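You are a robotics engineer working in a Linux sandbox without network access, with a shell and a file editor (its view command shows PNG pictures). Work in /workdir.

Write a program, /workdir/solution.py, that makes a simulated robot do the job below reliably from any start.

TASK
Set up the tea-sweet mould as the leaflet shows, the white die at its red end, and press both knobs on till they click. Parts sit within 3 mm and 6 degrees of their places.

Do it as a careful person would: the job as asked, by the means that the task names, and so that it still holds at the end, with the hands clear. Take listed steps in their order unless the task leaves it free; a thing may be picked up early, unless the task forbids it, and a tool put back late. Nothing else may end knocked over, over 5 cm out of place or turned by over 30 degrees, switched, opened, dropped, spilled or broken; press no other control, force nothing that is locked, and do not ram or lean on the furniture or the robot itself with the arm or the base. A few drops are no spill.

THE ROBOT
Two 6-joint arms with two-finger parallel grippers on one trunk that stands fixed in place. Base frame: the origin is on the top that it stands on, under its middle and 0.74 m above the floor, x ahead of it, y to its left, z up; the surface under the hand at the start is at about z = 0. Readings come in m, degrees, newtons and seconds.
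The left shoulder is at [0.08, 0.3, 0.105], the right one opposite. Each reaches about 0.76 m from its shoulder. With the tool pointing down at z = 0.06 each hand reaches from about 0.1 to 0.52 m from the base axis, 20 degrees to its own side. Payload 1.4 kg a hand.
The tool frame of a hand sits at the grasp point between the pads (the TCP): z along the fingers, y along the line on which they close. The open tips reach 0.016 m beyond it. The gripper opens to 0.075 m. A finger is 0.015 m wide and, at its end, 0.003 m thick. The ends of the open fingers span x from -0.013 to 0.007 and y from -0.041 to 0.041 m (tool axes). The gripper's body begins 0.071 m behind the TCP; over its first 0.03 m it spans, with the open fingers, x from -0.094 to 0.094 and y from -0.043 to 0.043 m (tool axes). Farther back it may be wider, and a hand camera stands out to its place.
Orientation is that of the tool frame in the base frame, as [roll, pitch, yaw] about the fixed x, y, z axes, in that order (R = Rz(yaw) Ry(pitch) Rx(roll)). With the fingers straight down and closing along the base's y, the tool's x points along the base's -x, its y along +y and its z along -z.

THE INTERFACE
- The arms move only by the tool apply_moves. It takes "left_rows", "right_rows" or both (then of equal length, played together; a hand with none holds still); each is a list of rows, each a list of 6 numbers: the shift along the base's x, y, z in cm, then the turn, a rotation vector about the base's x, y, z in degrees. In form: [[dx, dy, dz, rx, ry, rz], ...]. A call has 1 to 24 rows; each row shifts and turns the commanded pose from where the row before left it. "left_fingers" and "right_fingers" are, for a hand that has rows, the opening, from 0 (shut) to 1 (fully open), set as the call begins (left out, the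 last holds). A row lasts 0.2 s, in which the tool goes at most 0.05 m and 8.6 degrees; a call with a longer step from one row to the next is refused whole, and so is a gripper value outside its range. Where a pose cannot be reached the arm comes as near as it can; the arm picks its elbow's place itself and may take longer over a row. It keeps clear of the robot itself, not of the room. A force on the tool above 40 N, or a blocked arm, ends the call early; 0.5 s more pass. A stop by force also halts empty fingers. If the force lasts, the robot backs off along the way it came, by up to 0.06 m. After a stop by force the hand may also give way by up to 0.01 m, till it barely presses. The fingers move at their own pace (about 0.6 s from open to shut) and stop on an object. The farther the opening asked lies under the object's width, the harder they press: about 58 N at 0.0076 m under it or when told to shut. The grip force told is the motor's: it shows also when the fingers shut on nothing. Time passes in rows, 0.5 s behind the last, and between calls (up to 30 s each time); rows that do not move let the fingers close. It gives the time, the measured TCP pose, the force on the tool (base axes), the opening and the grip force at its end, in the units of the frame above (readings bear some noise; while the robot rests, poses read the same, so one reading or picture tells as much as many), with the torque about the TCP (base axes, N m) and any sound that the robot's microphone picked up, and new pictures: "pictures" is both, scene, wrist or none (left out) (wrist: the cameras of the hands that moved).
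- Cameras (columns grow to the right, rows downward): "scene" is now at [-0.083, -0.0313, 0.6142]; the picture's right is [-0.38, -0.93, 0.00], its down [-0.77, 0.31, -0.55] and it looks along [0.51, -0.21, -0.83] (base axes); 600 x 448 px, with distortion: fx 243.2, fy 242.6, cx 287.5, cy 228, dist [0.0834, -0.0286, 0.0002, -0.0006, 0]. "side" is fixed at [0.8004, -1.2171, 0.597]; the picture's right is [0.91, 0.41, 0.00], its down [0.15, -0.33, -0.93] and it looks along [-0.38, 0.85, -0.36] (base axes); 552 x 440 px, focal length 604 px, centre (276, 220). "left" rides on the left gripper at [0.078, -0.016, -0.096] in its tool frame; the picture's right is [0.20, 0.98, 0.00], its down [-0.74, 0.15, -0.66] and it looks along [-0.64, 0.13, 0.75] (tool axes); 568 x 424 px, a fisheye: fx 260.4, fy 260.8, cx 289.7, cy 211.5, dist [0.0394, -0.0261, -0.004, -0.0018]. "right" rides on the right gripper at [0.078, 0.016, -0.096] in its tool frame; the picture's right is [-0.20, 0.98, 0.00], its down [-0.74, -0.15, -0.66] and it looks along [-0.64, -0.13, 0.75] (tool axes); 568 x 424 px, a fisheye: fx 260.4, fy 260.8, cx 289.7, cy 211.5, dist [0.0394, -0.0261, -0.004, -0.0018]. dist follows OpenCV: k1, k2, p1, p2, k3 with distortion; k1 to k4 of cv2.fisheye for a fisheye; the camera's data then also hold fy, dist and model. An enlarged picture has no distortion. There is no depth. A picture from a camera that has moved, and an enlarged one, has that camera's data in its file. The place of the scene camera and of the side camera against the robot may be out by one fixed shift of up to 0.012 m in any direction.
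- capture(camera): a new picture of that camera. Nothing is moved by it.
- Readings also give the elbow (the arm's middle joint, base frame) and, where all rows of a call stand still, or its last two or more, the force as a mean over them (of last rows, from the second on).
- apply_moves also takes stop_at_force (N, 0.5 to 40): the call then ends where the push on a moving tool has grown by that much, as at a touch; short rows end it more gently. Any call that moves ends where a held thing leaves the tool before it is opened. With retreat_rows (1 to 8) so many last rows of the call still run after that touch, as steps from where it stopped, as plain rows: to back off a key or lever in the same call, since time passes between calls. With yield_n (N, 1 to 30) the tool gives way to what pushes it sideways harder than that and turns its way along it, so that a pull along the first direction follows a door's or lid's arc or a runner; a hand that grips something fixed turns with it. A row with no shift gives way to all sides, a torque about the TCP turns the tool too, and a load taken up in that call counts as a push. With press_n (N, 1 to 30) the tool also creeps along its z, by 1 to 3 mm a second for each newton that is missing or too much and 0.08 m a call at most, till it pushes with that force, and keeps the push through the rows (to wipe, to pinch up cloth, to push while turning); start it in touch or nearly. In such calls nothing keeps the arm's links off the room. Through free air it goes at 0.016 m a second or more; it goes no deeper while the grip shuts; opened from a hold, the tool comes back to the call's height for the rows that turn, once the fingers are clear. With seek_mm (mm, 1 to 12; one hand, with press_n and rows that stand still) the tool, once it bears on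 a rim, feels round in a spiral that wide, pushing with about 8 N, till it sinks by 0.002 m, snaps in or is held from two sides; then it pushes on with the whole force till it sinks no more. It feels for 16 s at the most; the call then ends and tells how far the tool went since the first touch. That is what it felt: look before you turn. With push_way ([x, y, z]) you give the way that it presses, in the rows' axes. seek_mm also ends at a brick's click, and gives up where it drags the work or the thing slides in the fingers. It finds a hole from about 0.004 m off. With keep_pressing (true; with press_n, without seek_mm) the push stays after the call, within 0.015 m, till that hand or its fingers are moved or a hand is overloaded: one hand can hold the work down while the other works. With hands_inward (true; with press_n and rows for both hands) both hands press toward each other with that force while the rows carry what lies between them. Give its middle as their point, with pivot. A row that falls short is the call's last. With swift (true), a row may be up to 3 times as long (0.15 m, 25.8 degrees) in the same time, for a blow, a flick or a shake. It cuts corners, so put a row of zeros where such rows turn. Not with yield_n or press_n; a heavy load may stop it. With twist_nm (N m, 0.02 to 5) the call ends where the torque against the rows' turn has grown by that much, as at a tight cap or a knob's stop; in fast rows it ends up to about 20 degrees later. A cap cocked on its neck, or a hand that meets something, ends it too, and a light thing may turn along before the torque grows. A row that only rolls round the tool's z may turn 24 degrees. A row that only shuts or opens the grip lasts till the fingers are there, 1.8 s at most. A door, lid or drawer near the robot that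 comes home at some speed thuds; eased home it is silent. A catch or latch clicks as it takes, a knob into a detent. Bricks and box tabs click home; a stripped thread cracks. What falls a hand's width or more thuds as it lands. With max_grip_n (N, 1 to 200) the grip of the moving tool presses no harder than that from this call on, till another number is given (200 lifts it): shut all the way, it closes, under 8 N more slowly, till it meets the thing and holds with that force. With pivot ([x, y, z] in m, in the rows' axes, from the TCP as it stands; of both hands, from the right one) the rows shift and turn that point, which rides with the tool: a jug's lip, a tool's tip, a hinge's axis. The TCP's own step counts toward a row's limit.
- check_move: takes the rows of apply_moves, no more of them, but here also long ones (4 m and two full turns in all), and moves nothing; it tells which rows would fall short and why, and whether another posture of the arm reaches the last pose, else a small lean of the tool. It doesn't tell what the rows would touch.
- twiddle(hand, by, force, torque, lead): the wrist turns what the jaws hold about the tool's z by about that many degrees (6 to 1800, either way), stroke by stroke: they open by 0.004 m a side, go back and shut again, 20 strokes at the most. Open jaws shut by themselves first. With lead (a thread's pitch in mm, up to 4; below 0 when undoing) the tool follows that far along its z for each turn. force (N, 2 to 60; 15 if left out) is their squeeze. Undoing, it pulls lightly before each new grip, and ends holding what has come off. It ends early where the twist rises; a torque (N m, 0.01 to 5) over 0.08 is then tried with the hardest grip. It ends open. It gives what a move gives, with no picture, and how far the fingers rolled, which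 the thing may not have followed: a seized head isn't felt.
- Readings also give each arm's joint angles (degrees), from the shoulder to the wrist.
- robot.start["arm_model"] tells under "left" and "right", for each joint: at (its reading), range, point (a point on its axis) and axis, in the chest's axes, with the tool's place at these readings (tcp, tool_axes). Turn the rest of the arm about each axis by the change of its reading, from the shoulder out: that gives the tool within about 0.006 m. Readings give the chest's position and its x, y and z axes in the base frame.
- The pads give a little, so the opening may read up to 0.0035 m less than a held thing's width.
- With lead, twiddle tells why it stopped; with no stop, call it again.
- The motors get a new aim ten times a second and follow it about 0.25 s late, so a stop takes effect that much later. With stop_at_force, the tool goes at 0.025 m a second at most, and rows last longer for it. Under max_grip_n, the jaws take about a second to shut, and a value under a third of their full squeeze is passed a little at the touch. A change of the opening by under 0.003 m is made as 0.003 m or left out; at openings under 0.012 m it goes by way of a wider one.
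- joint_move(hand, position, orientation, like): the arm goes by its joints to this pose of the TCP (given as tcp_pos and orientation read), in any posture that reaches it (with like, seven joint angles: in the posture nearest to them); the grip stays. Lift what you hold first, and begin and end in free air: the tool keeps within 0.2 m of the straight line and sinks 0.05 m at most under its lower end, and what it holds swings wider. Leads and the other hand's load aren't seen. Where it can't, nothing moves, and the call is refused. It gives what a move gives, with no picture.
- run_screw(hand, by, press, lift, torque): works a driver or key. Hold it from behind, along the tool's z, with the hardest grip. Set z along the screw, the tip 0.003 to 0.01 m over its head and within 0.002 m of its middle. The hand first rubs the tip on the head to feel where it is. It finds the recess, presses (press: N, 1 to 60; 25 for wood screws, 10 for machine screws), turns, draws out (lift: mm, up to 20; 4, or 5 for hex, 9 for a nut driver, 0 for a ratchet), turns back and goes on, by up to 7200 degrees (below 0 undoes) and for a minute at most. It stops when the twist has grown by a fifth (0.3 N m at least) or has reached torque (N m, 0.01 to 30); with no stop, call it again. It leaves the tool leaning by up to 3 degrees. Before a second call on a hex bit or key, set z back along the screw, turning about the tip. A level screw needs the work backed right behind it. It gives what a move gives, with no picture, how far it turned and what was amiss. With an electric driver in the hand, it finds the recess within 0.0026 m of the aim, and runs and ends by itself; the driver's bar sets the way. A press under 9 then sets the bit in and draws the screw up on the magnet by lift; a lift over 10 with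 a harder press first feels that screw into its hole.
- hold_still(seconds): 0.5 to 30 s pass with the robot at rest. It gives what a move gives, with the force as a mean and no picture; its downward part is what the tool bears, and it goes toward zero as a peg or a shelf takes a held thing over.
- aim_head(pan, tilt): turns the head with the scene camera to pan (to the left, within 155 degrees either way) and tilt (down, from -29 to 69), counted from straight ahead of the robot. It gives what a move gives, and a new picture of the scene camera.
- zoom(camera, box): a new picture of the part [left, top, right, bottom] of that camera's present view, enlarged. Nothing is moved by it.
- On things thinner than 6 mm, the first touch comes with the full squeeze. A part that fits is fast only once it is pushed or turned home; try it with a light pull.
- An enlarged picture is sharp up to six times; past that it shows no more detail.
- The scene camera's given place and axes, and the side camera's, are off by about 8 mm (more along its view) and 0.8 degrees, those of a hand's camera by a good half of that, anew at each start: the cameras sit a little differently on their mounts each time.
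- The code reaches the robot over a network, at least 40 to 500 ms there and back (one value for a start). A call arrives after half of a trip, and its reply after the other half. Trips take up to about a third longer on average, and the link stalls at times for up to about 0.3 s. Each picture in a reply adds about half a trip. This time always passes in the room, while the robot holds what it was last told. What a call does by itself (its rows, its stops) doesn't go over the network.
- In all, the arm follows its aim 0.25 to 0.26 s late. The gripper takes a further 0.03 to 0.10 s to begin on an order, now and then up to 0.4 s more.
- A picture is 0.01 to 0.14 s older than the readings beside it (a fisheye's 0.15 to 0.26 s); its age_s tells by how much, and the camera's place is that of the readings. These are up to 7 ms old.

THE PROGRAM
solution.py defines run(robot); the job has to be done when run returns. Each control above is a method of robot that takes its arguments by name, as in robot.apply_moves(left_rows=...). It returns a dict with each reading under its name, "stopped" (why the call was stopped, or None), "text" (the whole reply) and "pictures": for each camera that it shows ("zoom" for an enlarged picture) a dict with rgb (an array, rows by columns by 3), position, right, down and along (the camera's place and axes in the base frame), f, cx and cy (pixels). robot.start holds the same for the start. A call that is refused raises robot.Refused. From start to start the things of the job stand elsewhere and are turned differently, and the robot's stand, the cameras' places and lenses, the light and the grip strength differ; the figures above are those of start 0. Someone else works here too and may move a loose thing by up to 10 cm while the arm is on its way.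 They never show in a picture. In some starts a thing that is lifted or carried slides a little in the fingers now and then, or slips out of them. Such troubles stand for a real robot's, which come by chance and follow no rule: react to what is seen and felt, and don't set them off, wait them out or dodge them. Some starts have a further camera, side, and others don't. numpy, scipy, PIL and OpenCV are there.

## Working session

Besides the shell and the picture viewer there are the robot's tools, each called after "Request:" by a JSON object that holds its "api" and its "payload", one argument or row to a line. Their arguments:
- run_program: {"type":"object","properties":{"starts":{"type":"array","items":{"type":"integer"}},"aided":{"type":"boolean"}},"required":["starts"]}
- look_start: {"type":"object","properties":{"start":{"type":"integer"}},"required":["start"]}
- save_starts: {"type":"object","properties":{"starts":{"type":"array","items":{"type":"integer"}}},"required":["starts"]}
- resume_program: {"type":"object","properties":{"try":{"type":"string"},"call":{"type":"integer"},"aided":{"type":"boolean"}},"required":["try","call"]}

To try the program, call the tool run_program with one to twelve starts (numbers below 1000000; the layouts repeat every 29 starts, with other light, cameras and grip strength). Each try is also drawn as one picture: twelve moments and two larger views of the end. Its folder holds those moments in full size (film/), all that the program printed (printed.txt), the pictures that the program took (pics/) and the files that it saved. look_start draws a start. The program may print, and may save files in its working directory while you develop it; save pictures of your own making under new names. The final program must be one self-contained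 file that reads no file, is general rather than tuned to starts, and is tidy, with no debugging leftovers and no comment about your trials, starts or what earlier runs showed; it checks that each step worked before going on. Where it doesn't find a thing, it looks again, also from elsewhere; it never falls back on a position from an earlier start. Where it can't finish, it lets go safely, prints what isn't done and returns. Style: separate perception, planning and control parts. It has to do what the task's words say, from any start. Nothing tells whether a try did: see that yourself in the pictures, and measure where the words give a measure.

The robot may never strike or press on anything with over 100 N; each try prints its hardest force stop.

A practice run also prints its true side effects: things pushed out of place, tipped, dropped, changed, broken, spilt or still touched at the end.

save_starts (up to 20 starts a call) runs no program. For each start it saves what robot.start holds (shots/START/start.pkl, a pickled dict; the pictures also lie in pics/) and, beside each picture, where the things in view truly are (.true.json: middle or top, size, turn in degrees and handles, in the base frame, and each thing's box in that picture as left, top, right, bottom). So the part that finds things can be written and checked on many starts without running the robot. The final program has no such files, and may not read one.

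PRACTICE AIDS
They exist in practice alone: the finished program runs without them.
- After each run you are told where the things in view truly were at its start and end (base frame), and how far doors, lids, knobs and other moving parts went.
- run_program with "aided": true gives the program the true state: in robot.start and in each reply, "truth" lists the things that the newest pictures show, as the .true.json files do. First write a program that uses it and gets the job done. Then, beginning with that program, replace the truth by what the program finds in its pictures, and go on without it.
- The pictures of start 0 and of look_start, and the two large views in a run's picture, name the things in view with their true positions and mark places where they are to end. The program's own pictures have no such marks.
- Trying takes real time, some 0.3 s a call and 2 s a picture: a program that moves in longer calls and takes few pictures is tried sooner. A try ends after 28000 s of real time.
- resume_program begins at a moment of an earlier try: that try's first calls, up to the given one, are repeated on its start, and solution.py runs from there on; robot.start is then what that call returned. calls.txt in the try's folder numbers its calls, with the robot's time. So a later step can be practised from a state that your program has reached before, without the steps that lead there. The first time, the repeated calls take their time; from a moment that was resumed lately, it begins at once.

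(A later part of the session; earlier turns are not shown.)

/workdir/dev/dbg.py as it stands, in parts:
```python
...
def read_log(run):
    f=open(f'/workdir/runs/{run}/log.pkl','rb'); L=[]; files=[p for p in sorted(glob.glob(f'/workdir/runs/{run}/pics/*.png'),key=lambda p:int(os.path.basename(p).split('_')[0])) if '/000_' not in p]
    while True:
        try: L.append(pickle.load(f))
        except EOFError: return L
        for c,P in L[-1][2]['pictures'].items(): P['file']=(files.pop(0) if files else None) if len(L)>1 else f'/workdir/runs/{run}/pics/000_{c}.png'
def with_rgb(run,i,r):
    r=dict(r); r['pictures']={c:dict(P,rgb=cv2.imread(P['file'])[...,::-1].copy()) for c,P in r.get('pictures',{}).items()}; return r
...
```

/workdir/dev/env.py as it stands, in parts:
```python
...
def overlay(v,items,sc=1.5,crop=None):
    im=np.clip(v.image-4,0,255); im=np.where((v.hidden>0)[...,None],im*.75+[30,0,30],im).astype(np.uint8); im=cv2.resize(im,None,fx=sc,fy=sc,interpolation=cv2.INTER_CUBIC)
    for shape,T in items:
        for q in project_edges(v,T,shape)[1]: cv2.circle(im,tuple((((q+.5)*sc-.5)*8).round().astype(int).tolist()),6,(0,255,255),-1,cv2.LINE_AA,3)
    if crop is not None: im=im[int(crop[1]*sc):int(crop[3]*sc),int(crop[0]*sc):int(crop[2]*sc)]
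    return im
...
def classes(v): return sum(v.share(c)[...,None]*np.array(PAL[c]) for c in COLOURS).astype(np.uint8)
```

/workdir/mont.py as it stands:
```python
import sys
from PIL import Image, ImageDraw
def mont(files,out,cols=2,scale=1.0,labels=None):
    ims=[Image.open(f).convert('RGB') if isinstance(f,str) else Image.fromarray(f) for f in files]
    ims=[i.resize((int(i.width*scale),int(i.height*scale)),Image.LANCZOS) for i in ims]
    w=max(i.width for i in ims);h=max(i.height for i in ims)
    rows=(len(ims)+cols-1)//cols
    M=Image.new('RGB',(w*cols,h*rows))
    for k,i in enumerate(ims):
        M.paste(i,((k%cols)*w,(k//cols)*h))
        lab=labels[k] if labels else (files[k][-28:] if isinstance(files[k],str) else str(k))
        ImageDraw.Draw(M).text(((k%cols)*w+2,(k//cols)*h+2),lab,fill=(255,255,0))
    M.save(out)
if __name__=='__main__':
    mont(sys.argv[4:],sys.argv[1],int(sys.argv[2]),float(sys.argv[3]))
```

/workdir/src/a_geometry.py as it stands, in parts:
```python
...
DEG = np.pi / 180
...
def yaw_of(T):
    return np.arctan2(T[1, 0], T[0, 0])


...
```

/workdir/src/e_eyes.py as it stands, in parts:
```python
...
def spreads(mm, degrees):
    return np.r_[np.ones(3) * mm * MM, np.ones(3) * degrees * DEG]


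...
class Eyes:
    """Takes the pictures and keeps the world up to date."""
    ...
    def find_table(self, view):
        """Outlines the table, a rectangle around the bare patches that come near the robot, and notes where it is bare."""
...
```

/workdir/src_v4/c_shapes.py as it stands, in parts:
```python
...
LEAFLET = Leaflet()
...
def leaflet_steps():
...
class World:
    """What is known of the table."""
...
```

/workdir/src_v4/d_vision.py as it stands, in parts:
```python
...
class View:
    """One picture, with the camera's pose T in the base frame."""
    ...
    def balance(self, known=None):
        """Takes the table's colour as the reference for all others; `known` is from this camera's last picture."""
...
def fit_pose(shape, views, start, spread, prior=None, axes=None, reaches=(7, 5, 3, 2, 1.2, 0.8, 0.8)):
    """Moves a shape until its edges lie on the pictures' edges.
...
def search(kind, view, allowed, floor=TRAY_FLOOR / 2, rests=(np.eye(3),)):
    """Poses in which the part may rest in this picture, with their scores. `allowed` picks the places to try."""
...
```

```bash
cd /workdir; cat > dev/z9.py <<'E'
exec(open('/workdir/dev/env.py').read())
run='018_start191'; L=read_log(run); w=World(leaflet_steps()); e=Eyes(None,w); ims=[]
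for i in (4,):
    P=with_rgb(run,i,L[i][2])['pictures']['scene']; v=View(P); v.balance(); e.find_table(v)
    hits=search(LEAFLET,v,e.on_table,0.0); print([(round(s,2),T[:2,3].round(3),round(yaw_of(T)/DEG)) for s,T in hits[:5]])
    fits=[fit_pose(LEAFLET,[v],T,spreads((40,40,3),(.5,.5,8)),reaches=(30,25,20,14,10,7,5)) for _,T in hits[:5]]
    print([(f.matched,f.shown,round(f.quality,2),f.T[:2,3].round(3),round(yaw_of(f.T)/DEG)) for f in fits])
    ims+=[overlay(v,[(LEAFLET,fits[0].T)],1.0),classes(v)]
cv2.imwrite('v/m.png',np.hstack(ims)[...,::-1])
E
python dev/z9.py
```

```text
[(0.46, array([ 0.49, -0.15]), -88), (0.3, array([ 0.63, -0.4 ]), -92)]
[(65, 120, 0.45, array([ 0.48, -0.14]), -90), (28, 83, 0.2, array([ 0.62, -0.37]), -93)]
```

View /workdir/v/m.png

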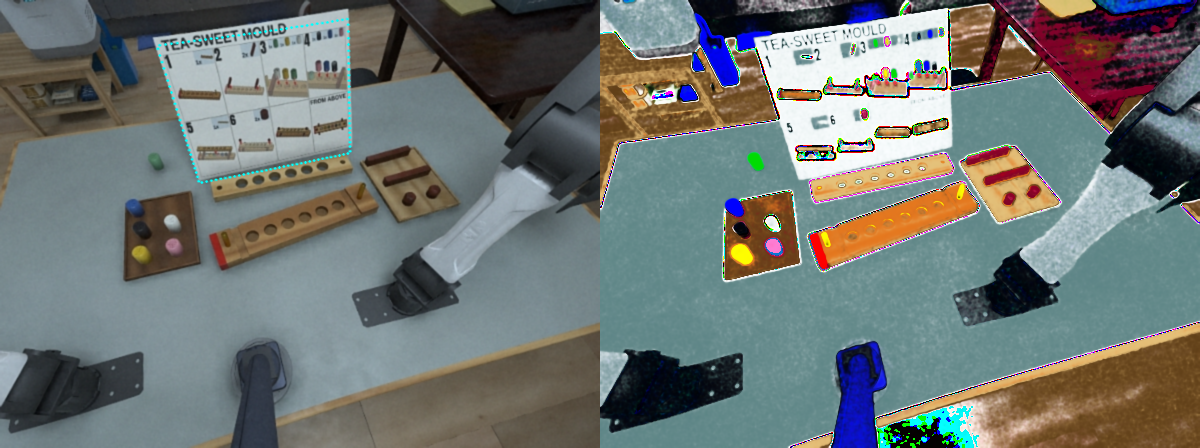

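```bash
cd /workdir && cp -r src src_v5 && ls && wc -l src/*.py && ls dev
```

```text
build.py
dev
lay.py
mont.py
pics
runs
shots
solution.py
src
src_v1
src_v2
src_v3
src_v4
src_v5
start0
v
  101 src/a_geometry.py
   95 src/b_kinematics.py
  372 src/c_shapes.py
  264 src/d_vision.py
  428 src/e_eyes.py
  292 src/f_planner.py
  131 src/g_arm.py
  339 src/h_job.py
 2022 total
D.pkl
V0.pkl
V1.pkl
__pycache__
cal.pkl
calls.py
dbg.py
e30.py
e31.py
e40.py
e41.py
e42.py
e43.py
e44.py
ed.py
env.py
exp_self.py
heads.pkl
k1.py
k2.py
keep011.pkl
looks.py
m0.py
rec.py
rp.py
selfB.pkl
st.py
sumr.py
t1.py
t2.py
t3.py
t4.py
t5.py
t6.py
t7.py
t8.py
t9.py
tr.py
u1.py
u2.py
u3.py
u4.py
u5.py
u6.py
u7.py
u8.py
w1.py
w10.py
w11.py
w12.py
w13.py
w2.py
w3.py
w4.py
w5.py
w6.py
w7.py
w8.py
w9.py
x1.py
x2.py
x3.py
x4.py
x5.py
y1.py
y2.py
y3.py
y4.py
z1.py
z2.py
z3.py
z4.py
z5.py
z6.py
z7.py
z8.py
z9.py
```

```bash
cd /workdir && cat src/h_job.py
```

```text
class Job:
    """Does the leaflet's steps one by one, and checks each before it goes on."""

    HOVER = 0.065
    TRIES = 8
    PRESSES = (18, 26, 33)      # N
    PECKS = np.array([(0, 0), (-2.5, 0), (2.5, 0), (0, 2.5), (0, -2.5), (0, 0), (-5, 0), (5, 0), (-3, 3), (-3, -3)]) * MM
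    HEAD_AIMS = ((-15, 58), (-30, 52), (0, 52))

    def __init__(self, robot):
        self.robot = robot
        self.steps = leaflet_steps()
        self.world = World(self.steps)
        self.arms = [Arm(robot, "right"), Arm(robot, "left")]
        self.eyes = Eyes(robot, self.world)
        self.planner = Planner(self.world, self.arms)
        self.active = None      # the arm that is out over the table

    # ----- getting about -----

    def travel(self, arm, q):
        if self.active not in (None, arm):
            self.park()
        self.active = arm
        arm.bias *= 0.7
        arm.follow(self.planner.route(arm, q))

    def park(self):
        if self.active:
            self.travel(self.active, self.planner.parking(self.active))
            self.active = None

    # ----- getting to know the table -----

    def prepare(self):
        if self.world.mould is None:
            for arm in self.arms:
                arm.swing(self.planner.parking(arm))
        self.park()
        for pan, tilt in self.HEAD_AIMS:
            self.robot.aim_head(pan=pan, tilt=tilt)
            if self.eyes.find_fixtures():
                break
        else:
            raise Mishap("the mould and its leaflet are not in sight")
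        right, left = self.arms
        self.calibrate(right, (0.012, 0.012, DEG))
        self.park()
        self.eyes.register_scene()
        self.eyes.survey()
        self.calibrate(left, (0.0005, 0.0005, 0.1 * DEG))

    def calibrate(self, arm, mould_spread):
        guess, moulds, fingers = self.world.mould, [], []
        for q in self.planner.viewpoints(arm):
            self.travel(arm, q)
            self.eyes.sight_mould(arm, moulds, fingers)
            if moulds:
                self.world.move_mould(calibrate(arm.model, moulds, fingers, guess, mould_spread))
            if len(moulds) == 6:
                break
        dbg("calibrated", [], [], len(moulds), len(fingers), np.degrees(arm.model.offsets), untwist(arm.model.mount_error) * S6, self.world.mould[:2, 3] * 1000, yaw_of(self.world.mould) / DEG) #DBG
        if len(moulds) < 3:
            raise Mishap(f"the {arm.hand} hand's camera does not find the mould")

    def find(self, step):
        """A loose part for this step. If none is known, the hands' cameras search the table."""
        def known():
            return [part for part in self.world.loose(step.kind) if part.T is not None]

        if not known():
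            for arm, q in self.planner.lookouts(self.eyes.hiding_places()):
                self.travel(arm, q)
                self.eyes.look_around(arm)
                if known():
                    break
            else:
                raise Mishap(f"no {step.kind.name} is to be found")
        return min(known(), key=lambda part: gap(part.T, self.world.mould @ step.seat))

    # ----- taking a part -----

    def look_at(self, arm, part):
        if not self.eyes.look_at(arm, part):
            raise Mishap(f"the {part.kind.name} is not where it was")

    def plan_from_above(self, part, step):
        """Takes a closer look at a part that seems impossible to take, and plans again."""
        for arm, q in self.planner.lookouts([part.T[:3, 3] * (1, 1, 0)]):
            self.travel(arm, q)
            self.look_at(arm, part)
        plan = self.planner.transfer(part, step, self.eyes.bare)
        if plan is None:
            self.eyes.doubt(part, part.T)
            raise Mishap(f"no hand can take the {part.kind.name}")
        return plan

    def approach(self, part, step):
        """Brings an open hand just over the part. Gives the plan for it, and the hand's height over its grip."""
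        plan = None
        for _ in range(7):
            last, plan = plan, self.planner.transfer(part, step, self.eyes.bare, plan)
            if plan is None:
                plan = self.plan_from_above(part, step)
            arm, seen = plan.arm, part.T
            dbg("plan " + part.kind.name, [], [], arm.hand, round(plan.cost, 2), np.degrees(arm.model.joints(plan.pick)), "tilt", np.degrees(np.arcsin(plan.hold[0, 2])), plan.lean / DEG, plan.hold[:3, 3] * 1000, None if plan.spot is None else plan.spot[:3, 3]) #DBG
            if not (last and last.arm is arm and alike(last.pick, plan.pick, 20 * MM, 17 * DEG)):
                with self.planner.trying(plan.pick):
                    self.travel(arm, arm.model.nearest_joints(shifted(plan.pick, UP * self.HOVER)))
                if abs(arm.opening - wide_opening(part.kind)) > 3 * MM:
                    arm.grip(wide_opening(part.kind))
                self.look_at(arm, part)
                continue
            height = apply(seen, part.kind.solid.vertices)[:, 2].max() - apply(plan.pick, Hand.TIP)[:, 2].min() + 8 * MM
            with self.planner.trying(plan.pick):
                arm.settle(shifted(plan.pick, UP * height), 2 * MM)
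            self.look_at(arm, part)
            if alike(seen, part.T, 6 * MM, 6 * DEG):
                plan.pick = part.T @ inv(seen) @ plan.pick
                return plan, height
        raise Mishap(f"the {part.kind.name} does not stay in one place")

    @staticmethod
    def grasp(plan, kind, height):
        """Lowers the open hand from this height to its grip, and shuts it."""
        arm = plan.arm
        for stage, linger, fade in ((max(height - 22 * MM, 2 * MM), 2, 0.7), (0.0, 8, 0.3)):
            lag = arm.plumb(plan.pick, stage, 2 * MM, linger, (0.8, fade)) - stage
            if lag > (8.5 if stage else 3) * MM:
                lag = arm.plumb(plan.pick, stage - 3 * MM, 3 * MM, 8, (1.0, 0.5)) - stage
                dbg("second descent", [], [], stage * 1000, lag * 1000) #DBG
            if lag > (8.5 if stage else 5) * MM:
                raise Mishap(f"the fingers met something on their way to the {kind.name}")
        arm.grip(0)
        dbg("grip", [], [], arm.opening * 1000, arm.reply[arm.hand + "_gripper_force"], (arm.tool[:3, 3] - plan.pick[:3, 3]) * 1000) #DBG
        if not arm.grips(kind, abs(plan.lean) * 20 * MM):
            arm.grip(wide_opening(kind))
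            raise Mishap(f"the fingers missed the {kind.name}")

    def pick(self, part, step):
        """Takes the part, and gives the plan that it was taken for."""
        plan, height = self.approach(part, step)
        arm, part.T = plan.arm, None
        with self.planner.trying(plan.pick):
            self.grasp(plan, part.kind, height)
        arm.load = Load(part, shifted(plan.carried, (plan.hold @ inv(plan.pick))[:3, :3] @ (arm.tool - plan.pick)[:3, 3] * (1, 0, 1)))
        return plan

    # ----- setting a part down -----

    def carry(self, arm, goal, entry, offset):
        """Brings the held part to this offset from `goal`, and gives the turn of it that the hand is set for."""
        kind, hold = arm.load.part.kind, arm.load.hold
        T = self.planner.placing(arm, kind, hold, goal, entry, -MM)[1]
        if T is None:
            raise Mishap(f"the hand has no room to set the {kind.name} down")
        self.travel(arm, arm.model.nearest_joints(shifted(T, offset)))
        if not arm.grips(kind):
            raise Mishap(f"the {kind.name} has slipped out")
        return inv(goal) @ T @ inv(hold)

    def let_go(self, arm):
        kind, arm.load = arm.load.part.kind, None
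        arm.relax()
        arm.grip(loose_opening(kind))
        arm.plumb(arm.tool, 0.05, 4 * MM, 0, (0.7, 0.7))

    def set_down(self, arm, spot):
        part = arm.load.part
        T = spot @ self.carry(arm, spot, 0.0, UP * 0.025) @ arm.load.hold
        arm.settle(shifted(T, UP * 10 * MM), 3 * MM, 1)
        arm.plumb(T, -4 * MM, shake=(0.7, 0.3))
        part.T = self.eyes.at_rest(part.kind, arm.held)
        dbg("set down", [], [], part.T[:3, 3] * 1000, arm.reply[arm.hand + "_contact_force"]) #DBG
        self.let_go(arm)

    # ----- putting a part into the mould -----

    def present(self, arm, step):
        """Carries the held part to the mould and measures both. Gives the mould's pose and the part's seat in it."""
        for _ in range(3):
            mould, hold = self.world.mould, arm.load.hold
            offset = UP * (step.entry + 20 * MM)
            if step.kind is BOARD:      # held straight over the mould, the board would hide it
                offset = offset + UP * 10 * MM - mould[:3, 1] * 0.085
            seat = step.seat @ self.carry(arm, mould @ step.seat, step.entry, offset)
            base = self.eyes.inspect(arm, mould, spreads(6, 1.5))
            if not base.good(60, 0.6):
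                raise Mishap("the mould is not where it was")
            self.world.move_mould(base.T)
            if alike(hold, arm.load.hold, 5 * MM, 4 * DEG) and alike(mould, base.T, 12 * MM, 4 * DEG):
                return base.T, seat
        raise Mishap(f"the {step.kind.name} does not stay put in the fingers")

    def line_up(self, arm, step, mould, seat):
        """Brings the held part to rest just over its seat. Gives the mould's pose as measured from there."""
        solid = step.kind.solid
        foot, height = solid.vertices[solid.vertices[:, 2] < -solid.half[-1] + MM], step.entry + 4 * MM + 0.025 * solid.half[0]
        tolerance = 2 * MM + 0.003 * solid.half[0]
        for _ in range(3):
            arm.settle(shifted(mould @ seat @ arm.load.hold, UP * height), tolerance)
            mould = self.eyes.inspect(arm, mould, spreads(1, 0.25)).T
            miss = np.linalg.norm((apply(inv(mould @ seat) @ arm.held, foot) - foot)[:, :2], axis=1).max()
            dbg("aim", [], [], miss * 1000, untwist(inv(mould @ seat) @ arm.held) * S6) #DBG
            if miss < tolerance:
                break
        return mould

    @staticmethod
    def push_in(arm, step, goal):
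        """Lowers the held part into its seat; `goal` is the tool's pose there. Tells whether it got home."""
        for stage, enough in ((step.entry - 9 * MM, max(step.entry - 3.5 * MM, 3 * MM)), (-3 * MM, 3 * MM)):
            height = arm.plumb(goal, stage, 1.3 * MM, 6, (0.7, 0.8))
            dbg("lowered", [], [], stage * 1000, untwist(inv(goal @ inv(arm.load.hold)) @ arm.held) * S6, arm.reply[arm.hand + "_contact_force"]) #DBG
            if height > enough:     # caught on a rim: the aim follows where the rim's slope has led the part
                goal = shifted(goal, (arm.tool - goal)[:3, 3] * (1, 1, 0))
                height = arm.plumb(goal, stage - 4 * MM, 3 * MM, 10, (1.0, 0.9))
                dbg("followed", [], [], height * 1000, arm.reply[arm.hand + "_contact_force"]) #DBG
            if height > enough:
                return False
        return True

    @staticmethod
    def centre(arm, goal):
        """Slides the held stick to the middle of its groove."""
        along, aim = (goal @ inv(arm.load.hold))[:3, 0], goal
        for _ in range(3):
            miss = (arm.tool - goal)[:3, 3] @ along
            dbg("centre", [], [], miss * 1000) #DBG
            if abs(miss) < 0.9 * MM:
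                break
            aim = shifted(aim, -0.8 * miss * along)
            arm.plumb(aim, -MM, 3 * MM, 9, (0.8, 0.3))

    def click(self, arm, point):
        """Presses on this point of the knob ever harder until it is heard to snap on."""
        for force in self.PRESSES:
            if not arm.snapped:
                arm.press(point, force)

    def thumb(self, arm, goal):
        """Presses with the shut fingertips on the top of a knob that stands on its peg at `goal`."""
        tip = apply(arm.tool, (0, 0, Hand.TIP[:, 2].max()))
        top = apply(goal, UP * (KNOB.depth(goal) + 4 * MM))
        T = shifted(arm.tool, top - tip + UP * (tip[2] - apply(arm.tool, Hand.TIP)[:, 2].min()))
        arm.grip(0)
        arm.settle(shifted(T, UP * 8 * MM), 1.5 * MM)
        arm.plumb(T, -4 * MM, shake=(0.7, 0.3))
        self.click(arm, top)
        arm.plumb(arm.tool, 0.05, 4 * MM, 0, (0.7, 0.7))
        arm.grip(loose_opening(KNOB))

    def insert(self, arm, step):
        part, arm.snapped = arm.load.part, False
        mould, seat = self.present(arm, step)
        for count, offset in enumerate(self.PECKS):
            if count % 5 == 0:
                mould = self.line_up(arm, step, mould, seat)
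            goal = mould @ seat @ arm.load.hold
            if self.push_in(arm, step, shifted(goal, (mould @ seat)[:3, :2] @ offset)) or arm.snapped:
                break
            arm.plumb(goal, step.entry + 7 * MM, 3 * MM, 2)
        else:
            raise Mishap(f"the {step.title} does not go into its place")
        if step.kind is STICK:
            self.centre(arm, goal)
        if step.kind is KNOB:
            self.click(arm, arm.held[:3, 3])
        self.let_go(arm)
        if step.kind is KNOB and not arm.snapped:
            self.thumb(arm, mould @ seat)
        self.confirm(arm, step, part, seat, mould)

    def confirm(self, arm, step, part, seat, mould):
        """Looks whether the part that was let go sits in its place."""
        found = seat if arm.snapped else self.eyes.check(arm, step.kind, seat, mould)
        if found is None:
            raise Mishap(f"the {step.title} is not in its place")
        slid, _, proud = (inv(seat) @ found)[:3, 3] * (step.kind is STICK, 0, step.kind is KNOB)
        if abs(slid) > 2.2 * MM or proud > 0.5 * MM or not alike(seat, found, 4 * MM, 5 * DEG):
            part.T = self.eyes.at_rest(step.kind, self.world.mould @ found)
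            raise Mishap(f"the {step.title} does not sit well in its place")
        part.seat = seat @ flat_pose(slid, 0)
        self.world.move_mould(self.world.mould)

    # ----- the whole job -----

    def do(self, step):
        for _ in range(3):
            plan = self.pick(self.find(step), step)
            if plan.spot is None:
                return self.insert(plan.arm, step)
            self.set_down(plan.arm, plan.spot)
        raise Mishap(f"no grip brings the {step.title} to its place")

    def clear_hands(self):
        """Sets down what is held, and takes the hand away from the table."""
        arm = self.active
        if arm:
            arm.relax()
            if arm.load and not arm.grips(arm.load.part.kind):
                arm.load = None
            if arm.load:
                arm.plumb(arm.tool, 0.04, 3 * MM, 0)
                self.set_down(arm, self.planner.lay_by(arm, self.eyes.bare))
            self.park()

    def recover(self):
        if self.eyes.ready:
            self.clear_hands()
            self.eyes.survey()

    def persist(self, task):
        """Tries a task until it works, with a fresh look at the table after each mishap."""
        for attempt in range(self.TRIES):
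            try:
                if attempt:
                    self.recover()
                task()
                return True
            except Exception as mishap:
                print("Trouble:", mishap)
                dbg_trace(mishap) #DBG
        return False

    def run(self):
        left = list(self.steps)
        if dbg_resume(self, left) or self.persist(self.prepare): #DBG
        if self.persist(self.prepare): #FINAL
            while left and self.persist(lambda: self.do(left[0])):
                left.pop(0)
                dbg_checkpoint(self, left) #DBG
        self.persist(self.clear_hands)
        print("Not done: " + ", ".join(step.title for step in left) if left else "The mould is set up.")


def run(robot):
    robot = dbg_wrap(robot) #DBG
    Job(robot).run()
```

```bash
cd /workdir && cat src/f_planner.py src/g_arm.py
```

```text
# =====================================================================================================
# Planning
# =====================================================================================================

TRAVEL_HEIGHT = 0.105       # of the lowest point of the hand and its load
ARM_FOOT = Cylinder((45, 0), (45, 130))
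ARM_PLATE = Box((60, 200, 90))
JAWS = np.vstack([Hand(45 * MM).on_side(Hand.FINGER_SKIN[::2], side) for side in (-1, 1)] + [skin(Hand.PALM, 16 * MM)])


def elbow_room(model, q):
    """What is left of the room that the robot keeps between a hand and the foot and upper arm of its own arm."""
    if q[2] < 115 * DEG:
        return np.inf
    arm = model.kinematics
    T = shifted(arm.forward(q), -arm.foot)
    out = unit(apply(T, arm.wrist_in_tool) * (1, 1, 0))
    upper = out * np.sin(q[1]) + UP * np.cos(q[1])
    camera = apply(T @ model.given_mount, (0, 0, -16 * MM)) - out * arm.shoulder.imag - UP * arm.shoulder.real
    points = apply(T, JAWS)
    return min(min(ARM_FOOT.distance(points).min(), ARM_PLATE.distance(points).min()) - 18 * MM,
               np.linalg.norm(camera - upper * max(camera @ upper, 0)) - 62 * MM)


def hand_attitude(heading, tilt=0.0, lean=0.0):
    """The hand points down and its camera looks towards `heading`; `tilt` lifts the fingers that way."""
    return rot(UP * heading) @ rot(X * lean) @ rot(Y * (np.pi - tilt))


def hold_of(kind, tip_height, place, tilt, lean=0, skew=0):
    """A way to hold a part (in mm and degrees): a cost, and the tool's pose in the part's frame."""
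    R = hand_attitude(skew * DEG, tilt * DEG, lean * DEG)
    height = tip_height * MM - kind.depth(np.eye(3)) - (Hand.TIP[:, ::2] @ R[2, ::2]).min()
    cost = (tilt / 25) ** 2 + (place / 40) ** 2 + (lean / 15) ** 2 + (skew / 20) ** 2
    return cost, pose(R, (place * MM, 0, height) - Hand.PAD * R[:, 2] * (1, 1, 0))


def holds(kind):
    """The square ways to hold a part."""
    if kind is STICK:
        tip_height, places, tilts = 9.5, (19, 27, -32, -45), (0, 10, 20, 30, 38, 45, -15, -30)
    elif kind is BOARD:
        tip_height, places, tilts = 5, (0,), (0, 10, 20, -10)
    else:
        tip_height, places, tilts = 5.5 if kind is KNOB else 17, (0,), (0, 10, 20, 30, 38, 45, -12, -25, -35, -45)
    return [hold_of(kind, tip_height, place, tilt) for place, tilt in itertools.product(places, tilts)]


def far_holds(kind):
    """The crooked ways to take a stick by its end when it is otherwise out of reach."""
    ways = itertools.product((-48, -38, 48), (-30, -15, 0, 15, 30, 38, 44), (-33, -24, -13, 0, 13, 24, 33), (-28, -14, 0, 14, 28))
    return [hold_of(kind, 9.5, *way) for way in ways if any(way[2:])] if kind is STICK else []


def wide_opening(kind):
    return min(kind.width + 22 * MM, MAX_OPENING)


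def loose_opening(kind):
    return kind.width + 7 * MM


@dataclass
class Transfer:
    cost: float
    arm: object
    hold: np.ndarray            # the tool's pose in the part's frame
    pick: np.ndarray            # the tool's pose at the part
    spot: np.ndarray = None     # where the part is set down for another grip; None if it goes to its seat

    @property
    def lean(self):
        return np.arcsin(self.hold[2, 1])

    @property
    def carried(self):
        """The hold to reckon with: the fingers turn the part square, and roll it by anything up to their own lean."""
        pivot = pose(p=apply(self.hold, UP * Hand.PAD) * X)
        skew = np.arctan2(-self.hold[0, 1], self.hold[1, 1])
        return pivot @ pose(rot(-X * self.lean / 2) @ rot(-UP * skew)) @ inv(pivot) @ self.hold


class Planner:
    def __init__(self, world, arms):
        self.world, self.arms = world, arms
        self.failures = []

    @contextmanager
    def trying(self, T):
        """Notes the tool pose if something goes wrong with it, so that other ways are preferred from then on."""
        try:
            yield
        except Mishap:
            self.failures.append(T)
            raise

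    # ----- clearance and reach -----

    def obstacles(self, but=None):
        """Solids with their poses and the room that their uncertain places call for."""
        world = self.world
        found = [(MOULD.solid, world.mould, 0.0)] + [(PEG.solid, world.mould @ flat_pose(at * MM, 0), 0.0) for at in PEGS]
        found += [(part.kind.solid, part.T, 2 * MM * (part.seat is None)) for part in world.parts
                  if part.T is not None and part is not but]
        found += [(LEAFLET.solid, world.leaflet, 8 * MM), (MAST.solid, world.mast, 3 * MM), (MAST.POLE, world.mast, 6 * MM)]
        return found + [(ARM_FOOT, pose(p=arm.model.foot), 10 * MM) for arm in self.arms]

    @staticmethod
    def clearance(points, obstacles):
        low, high = points.min(0) - 0.05, points.max(0) + 0.05
        least = 0.05
        for solid, T, room in obstacles:
            corners = apply(T, solid.vertices)
            if (corners.max(0) > low).all() and (corners.min(0) < high).all():
                least = min(least, solid.distance(apply(inv(T), points)).min() - room)
        return least

    @staticmethod
    def strain(model, T):
        """Grows as the joints near their limits, and is infinite where the pose cannot be reached."""
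        q = model.joints(T)
        slack = model.kinematics.slack(q)
        if slack.min() < 2.5 * DEG:
            return np.inf
        room = elbow_room(model, q)
        return 2 * np.exp(-slack / (12 * DEG)).sum() + (q[5] / (150 * DEG)) ** 2 + (3 * np.exp(-room / (6 * MM)) if room > -3 * MM else np.inf)

    def best_pose(self, arm, options, opening, but, floor=0.0, rise=0.02, nearby=0.0, least=1.5 * MM):
        """The best of these tool poses, which the hand comes down to, and its cost."""
        skin, obstacles = Hand(opening).skin(), self.obstacles(but)
        costs = [max(self.strain(arm.model, shifted(T, UP * z)) for z in (0, rise))
                 + nearby * angle_between(arm.tool, T)
                 + sum(2 * np.exp(-(angle_between(failed, T) / (20 * DEG)) ** 2) for failed in self.failures if gap(failed, T) < 0.03)
                 for T in options]
        best = (np.inf, None)
        for i in np.argsort(costs):
            if costs[i] >= best[0]:
                break
            points = apply(options[i], skin)
            brush = abs(options[i][2, 1]) * 13 * MM      # the lower finger of a leaning hand may touch the floor
            if points[:, 2].min() < floor + 3 * MM - brush or points[-len(Hand.BODY_SKIN):, 2].min() < floor + 10 * MM:
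                continue
            room = self.clearance(np.vstack([points + UP * z for z in (0, 0.015, 0.035, 0.06)]), obstacles)
            cost = costs[i] + np.exp(-room / (5 * MM)) * 3
            if room > least and cost < best[0]:
                best = (cost, options[i])
        return best

    # ----- grips -----

    def placing(self, arm, kind, hold, goal, entry, least=1.5 * MM):
        """The cost and the tool pose for bringing a held part to `goal`, with at least this room around the hand."""
        options = [goal @ turn @ hold for turn in kind.turns]
        return self.best_pose(arm, options, loose_opening(kind), None, rise=entry + 0.02, least=least)

    def picking(self, part, ways, last):
        """The picks that these ways of holding the part allow. Those like the `last` one are preferred."""
        floor, picks = min(part.T[2, 3] - part.kind.depth(part.T), 2 * TRAY_FLOOR), []
        for arm, (cost, hold) in itertools.product(self.arms, ways):
            same = last is not None and arm is last.arm
            options = [part.T @ turn @ hold for turn in part.kind.turns]
            more, T = self.best_pose(arm, options, wide_opening(part.kind), part, floor, nearby=1.5 * same)
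            if T is not None:
                picks.append(Transfer(cost + more - 0.6 * (same and np.allclose(hold, last.hold)), arm, hold, T))
        return picks

    def swings_clear(self, part, pick):
        return self.clearance(apply(pick.pick @ inv(pick.carried), part.kind.skin), self.obstacles(part)) > 2 * MM

    def transfer(self, part, step, spots, last=None):
        """The best way to bring a part to its seat: in one go, or by way of one of the bare `spots`."""
        kind, goal, start = part.kind, self.world.mould @ step.seat, part.T
        picks = self.picking(part, holds(kind), last)
        part.T = None
        plans = [replace(pick, cost=pick.cost + self.placing(pick.arm, kind, pick.hold, goal, step.entry)[0]) for pick in picks]
        part.T = start
        if all(plan.cost > 5 for plan in plans):
            picks += [pick for pick in self.picking(part, far_holds(kind), last) if self.swings_clear(part, pick)]
            for first in sorted(picks, key=lambda pick: pick.cost)[:3]:
                cost, spot = self.stopover(first.arm, kind, first.carried, spots, step)
                if spot is not None and (gap(spot, start) > 0.05 or start[2, 2] < 0.5):
                    plans.append(replace(first, cost=first.cost + cost + 2, spot=spot))
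                    break
        best = min(plans, key=lambda plan: plan.cost, default=None)
        return best if best and np.isfinite(best.cost) else None

    def free_spots(self, kind, spots, arms):
        """A few poses of the part on bare table, at a handy distance from these arms."""
        feet = np.array([arm.model.foot for arm in arms])
        awkward = ((np.linalg.norm(spots[:, None] - feet, axis=2) - 0.33) ** 2).sum(1)
        obstacles, found = self.obstacles(), []
        for spot in spots[np.argsort(awkward)][::7]:
            if len(found) >= 10:
                break
            if all(np.linalg.norm(spot[:2] - T[:2, 3]) > 0.03 for T in found):
                radial = np.arctan2(*(spot - feet[-1])[1::-1])
                for yaw in (yaw_of(self.world.mould),) if kind is BOARD else (radial,):
                    T = flat_pose(*spot[:2], kind.depth(np.eye(3)), yaw)
                    if self.clearance(apply(T, kind.skin), obstacles) > (0.015 if kind is BOARD else 0.03):
                        found.append(T)
        return found

    def stopover(self, arm, kind, hold, spots, step):
        """A bare place where this arm can set the part down, and from where it is best brought to its seat."""
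        upright = holds(kind)[0][1]
        goal = self.world.mould @ step.seat
        taker = min(self.arms, key=lambda each: min(cost + self.placing(each, kind, other, goal, step.entry)[0]
                                                    for cost, other in holds(kind)))
        options = [(self.placing(arm, kind, hold, T, 0.0)[0] + self.placing(taker, kind, upright, T, 0.0)[0], T)
                   for T in self.free_spots(kind, spots, (arm, taker))]
        return min(options, key=lambda option: option[0], default=(np.inf, None))

    def lay_by(self, arm, spots):
        """A bare place where the arm can set down what it holds."""
        kind, hold = arm.load.part.kind, arm.load.hold
        return min(self.free_spots(kind, spots, [arm]), key=lambda T: self.placing(arm, kind, hold, T, 0.0)[0] + 3 * gap(T, arm.tool))

    # ----- ways -----

    def route(self, arm, goal):
        """Joint angles that lead up, over and down to the joint angles `goal`."""
        model, skin, obstacles = arm.model, Hand(arm.opening).skin(), self.obstacles()
        if arm.load:
            skin = np.vstack([skin, apply(inv(arm.load.hold), arm.load.part.kind.skin)])

        def rise(q, height):
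            T = model.tool(q)
            lift = height - apply(T, skin)[:, 2].min()
            return [q] + [model.nearest_joints(shifted(T, UP * z)) for z in np.linspace(0, lift, max(int(lift / 0.015) + 2, 1))[1:]]

        def drawn_in(q):
            return np.r_[q[0], 5 * DEG, 100 * DEG, 68 * DEG, np.pi / 2, q[5]]

        best = (-np.inf, None)
        for height, draw_in in itertools.product((TRAVEL_HEIGHT, TRAVEL_HEIGHT + 0.04), ((), (0,), (1,), (0, 1))):
            up, down = rise(arm.q, height), rise(goal, height)[::-1]
            over = between([up[-1], *(drawn_in((up[-1], down[0])[end]) for end in draw_in), down[0]], 6 * DEG)
            rooms = [min(self.clearance(apply(model.tool(q), skin), obstacles), elbow_room(model, q) + 10 * MM) for q in over]
            spare = min(rooms) - min(rooms[0], rooms[-1], 15 * MM)
            if spare > best[0]:
                best = (spare, up + over + down)
            if spare > -MM:
                break
        return best[1]

    def viewpoints(self, arm):
        """Joint angles from which the hand's camera sees the mould, the best first, then ever more different ones."""
        model, mould, skin, obstacles = arm.model, self.world.mould, Hand(MAX_OPENING).skin(), self.obstacles()
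        marks = apply(mould, line((-190, 0, MOULD_TOP), (190, 0, MOULD_TOP), 20)[0])
        options = []
        for along, turn, (tilt, lean, z) in itertools.product(np.arange(-0.24, 0.2, 0.06), (-75, -40, 0, 40, 75), (
                (0, 0, 0.14), (10, 10, 0.17), (10, -10, 0.15), (25, 0, 0.16), (-12, 0, 0.14))):
            place = apply(mould, (along, 0, z))
            radial = np.arctan2(*(place - model.foot)[1::-1])
            T = pose(rot(UP * radial) @ rot(-Y * tilt * DEG) @ hand_attitude(turn * DEG, 0, lean * DEG), place)
            x, y, depth = apply(inv(T @ model.given_mount), marks).T
            seen = ((np.hypot(x, y) < 1.3 * depth) & (-0.75 * depth < y) & (y < 0.1 * depth) & (depth < 0.3)).sum()
            if seen >= 11 and self.strain(model, T) < 3 and self.clearance(apply(T, skin), obstacles) > 0.035:
                options.append((seen, model.joints(T)))
        chosen = [max(options, key=lambda option: option[0] - abs(option[1][5]))[1]] if options else []
        while 0 < len(chosen) < min(len(options), 10):
            chosen.append(max(options, key=lambda option: min(
                np.linalg.norm((option[1] - q) * (1.5, 1, 1, 1, 2, 0.6)) for q in chosen))[1])
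        return chosen

    def lookouts(self, places):
        """For each of these places on the table that a hand's camera can look down at: the arm and its joint angles."""
        obstacles, skin = self.obstacles(), Hand(MAX_OPENING).skin()
        for place in places:
            options = []
            for arm, heading, tilt in itertools.product(self.arms, np.radians(np.arange(0, 360, 30)), (0, 25 * DEG)):
                ahead = rot(UP * heading) @ X * (0.02 + 0.3 * tilt)
                T = pose(hand_attitude(heading, tilt), place - ahead + UP * 0.135)
                options.append((self.strain(arm.model, T) + 3 * tilt, arm, T))
            for strain, arm, T in sorted(options, key=lambda option: option[0]):
                if strain < 5 and self.clearance(apply(T, skin), obstacles) > 0.015:
                    yield arm, arm.model.joints(T)
                    break

    @staticmethod
    def parking(arm):
        foot = arm.model.foot
        side = np.sign(foot[1])
        return arm.model.joints(pose(hand_attitude(side * 70 * DEG), foot + (0.09, side * 0.25, 0.15)))


def between(postures, step):
    """The postures, with more between them so that no joint moves farther than `step` at a time."""
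    path = [postures[0]]
    for a, b in zip(postures, postures[1:]):
        path += list(np.linspace(a, b, int(np.ceil(abs(b - a).max() / step)) + 1)[1:])
    return path
# =====================================================================================================
# Control
# =====================================================================================================

class Arm:
    """Moves one arm to true poses, and keeps its readings. A move that is stopped raises a Mishap."""

    ROWS = 24
    SHAKE = np.radians((0.8, 1.1, -1.0, 0.8, 0.9, 0.9))
    STIFFNESS = np.array((80, 80, 80, 10, 10, 10))      # N m per radian

    def __init__(self, robot, hand):
        self.robot, self.hand = robot, hand
        self.model = ArmModel(robot.start, hand)
        self.take(robot.start)
        self.command = self.model.read_pose(robot.start)
        self.adrift = True          # the robot's aim may differ from `command`
        self.bias = np.zeros(6)     # what the joints sag
        self.load = None
        self.snapped = False        # whether the load was heard to snap on, and not to pop off since

    def take(self, reply):
        self.reply = reply
        self.q = self.model.kinematics.inverse(self.model.read_pose(reply))
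        self.opening = reply[self.hand + "_gripper_width"]

    @property
    def tool(self):
        return self.model.tool(self.q)

    @property
    def held(self):
        return self.tool @ inv(self.load.hold)

    def grips(self, kind, askew=12 * MM):
        return -4.2 * MM < self.opening - kind.width < 1.8 * MM + askew and self.reply[self.hand + "_gripper_force"] > 10

    def accept(self, reply):
        self.take(reply)
        heard = str(reply.get("heard"))
        self.snapped = heard.rfind("snap") > heard.rfind("pop") or self.snapped and "pop" not in heard
        dbg_reply(self, reply) #DBG
        trouble = reply["stopped"] or "out of reach" in reply["text"] and "the pose is out of reach"
        if trouble:
            self.command, self.adrift = self.model.read_pose(reply), True
            raise Mishap(f"the {self.hand} arm was stopped: {trouble}")

    def call(self, rows, **options):
        self.accept(self.robot.apply_moves(**{self.hand + "_rows": np.asarray(rows, float).tolist()}, **options))

    def swing(self, q):
        """Lets the robot find its own way to a posture, in free air."""
        T = self.model.kinematics.forward(q)
        reply = self.robot.joint_move(hand=self.hand, position=T[:3, 3].tolist(), orientation=to_euler(T).tolist(),
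                                      like=np.degrees(np.insert(q, 2, 0)).tolist())
        self.command, self.adrift = T, False
        self.accept(reply)

    def play(self, postures):
        """Commands one posture per row; a step that is too long for a row gets several."""
        poses, rows = [self.command, *map(self.model.kinematics.forward, postures)], []
        for A, B in zip(poses, poses[1:]):
            shift, turn = (B - A)[:3, 3] * 100, np.degrees(rotvec(B @ inv(A)))
            count = int(max(np.linalg.norm(shift) / 4.5, np.linalg.norm(turn) / 8)) + 1
            rows += [np.r_[shift, turn] / count] * count
        self.command = poses[-1]
        for i in range(0, len(rows), self.ROWS):
            self.call(rows[i:i + self.ROWS])

    def follow(self, path, pace=0.028):
        """Goes along a path of postures, at most `pace` metres a row. It slows down at the end, as the arm would swing on."""
        path = np.array(between([self.model.kinematics.inverse(self.command), *(q + self.bias for q in path)], 3 * DEG))
        poses = [self.model.kinematics.forward(q) for q in path]
        lengths = [max(gap(a, b), angle_between(a, b) * 0.25, 1e-9) for a, b in zip(poses, poses[1:])]
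        run = np.r_[0, np.cumsum(lengths)]
        speeds = np.r_[0.5, np.ones(max(int(np.ceil(run[-1] / pace - 1.9)), 0)), 0.7, 0.45, 0.2, 0.05]
        marks = np.cumsum(speeds) / speeds.sum() * run[-1]
        self.play([*np.stack([np.interp(marks, run, joint) for joint in path.T], -1), path[-1], path[-1]])

    def straight(self, T, pace=0.012):
        """Goes to a true tool pose in a straight line."""
        start = self.tool
        turn, shift = rotvec(T @ inv(start)), T[:3, 3] - start[:3, 3]
        shares = np.linspace(0, 1, int(np.linalg.norm(shift) / 0.01) + 2)[1:]
        self.follow([self.model.nearest_joints(pose(rot(turn * s) @ start[:3, :3], start[:3, 3] + shift * s))
                     for s in shares], pace)

    def plumb(self, T, height, step=1.3 * MM, linger=4, shake=(0.8, 0.5)):
        """Goes along the vertical through the tool pose T to this height above it, and gives the height reached.

        The joints are shaken a little on the way, which frees them from their friction.
        """
        start = self.tool[2, 3] - T[2, 3]
        heights = np.r_[np.linspace(start, height, int(abs(height - start) / step) + 2)[1:], [height] * linger]
        postures = [self.model.nearest_joints(shifted(T, UP * z)) + self.bias for z in heights]
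        sizes = np.linspace(*shake, len(heights)) * (-1) ** np.arange(len(heights))
        self.play([q + self.SHAKE * size for q, size in zip(postures, sizes)] + postures[-1:] * 2)
        return self.tool[2, 3] - T[2, 3]

    def settle(self, T, tolerance, tries=2):
        """Comes to rest within `tolerance` of a true tool pose in free air, from above."""
        if self.adrift:
            self.swing(self.model.kinematics.inverse(self.command))
        goal, over = self.model.nearest_joints(T), shifted(T, UP * max(self.tool[2, 3] - T[2, 3], 0))
        if not alike(self.tool, over, 8 * MM, 3 * DEG):
            self.straight(over)
        for _ in range(tries):
            self.plumb(T, 0.0, 5 * MM, 15, (1.0, 0.2))
            dbg("settle", [], [], (self.tool[:3, 3] - T[:3, 3]) * 1000, np.degrees(self.q - goal), np.degrees(self.bias)) #DBG
            if not alike(self.tool, self.model.tool(goal), 12 * MM, 3 * DEG):
                self.bias, self.adrift = np.zeros(6), True
                raise Mishap(f"something holds the {self.hand} hand back")
            self.bias = np.clip(self.bias + 0.4 * (goal - self.q), -1.5 * DEG, 1.5 * DEG)
            if gap(self.tool, T) < tolerance:
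                break

    def relax(self):
        """Stops pushing on whatever the hand touches."""
        self.play([self.q + self.bias] * 2)

    def grip(self, opening):
        self.call(np.zeros((4, 6)), **{self.hand + "_fingers": float(np.clip(opening / MAX_OPENING, 0, 1))})

    def press(self, point, force):
        """Pushes straight down at this point for a moment, by aiming the soft joints past their places."""
        local, rest = apply(inv(self.tool), point), self.q + self.bias
        levers = np.array([point[2] - apply(self.model.tool(self.q + step), local)[2] for step in np.eye(6) * 1e-4]) / 1e-4
        shares = np.r_[np.linspace(0, 1, 9)[1:], np.ones(5), np.linspace(1, 0, 6)[1:], 0, 0]
        self.play([rest + levers * force * share / self.STIFFNESS for share in shares[:13]]) #DBG
        dbg("press", [], [], force, self.reply[self.hand + "_contact_force"], self.reply.get("heard"), untwist(inv(self.model.tool(rest - self.bias)) @ self.tool) * S6); shares = shares[13:] #DBG
        self.play([rest + levers * force * share / self.STIFFNESS for share in shares])
```

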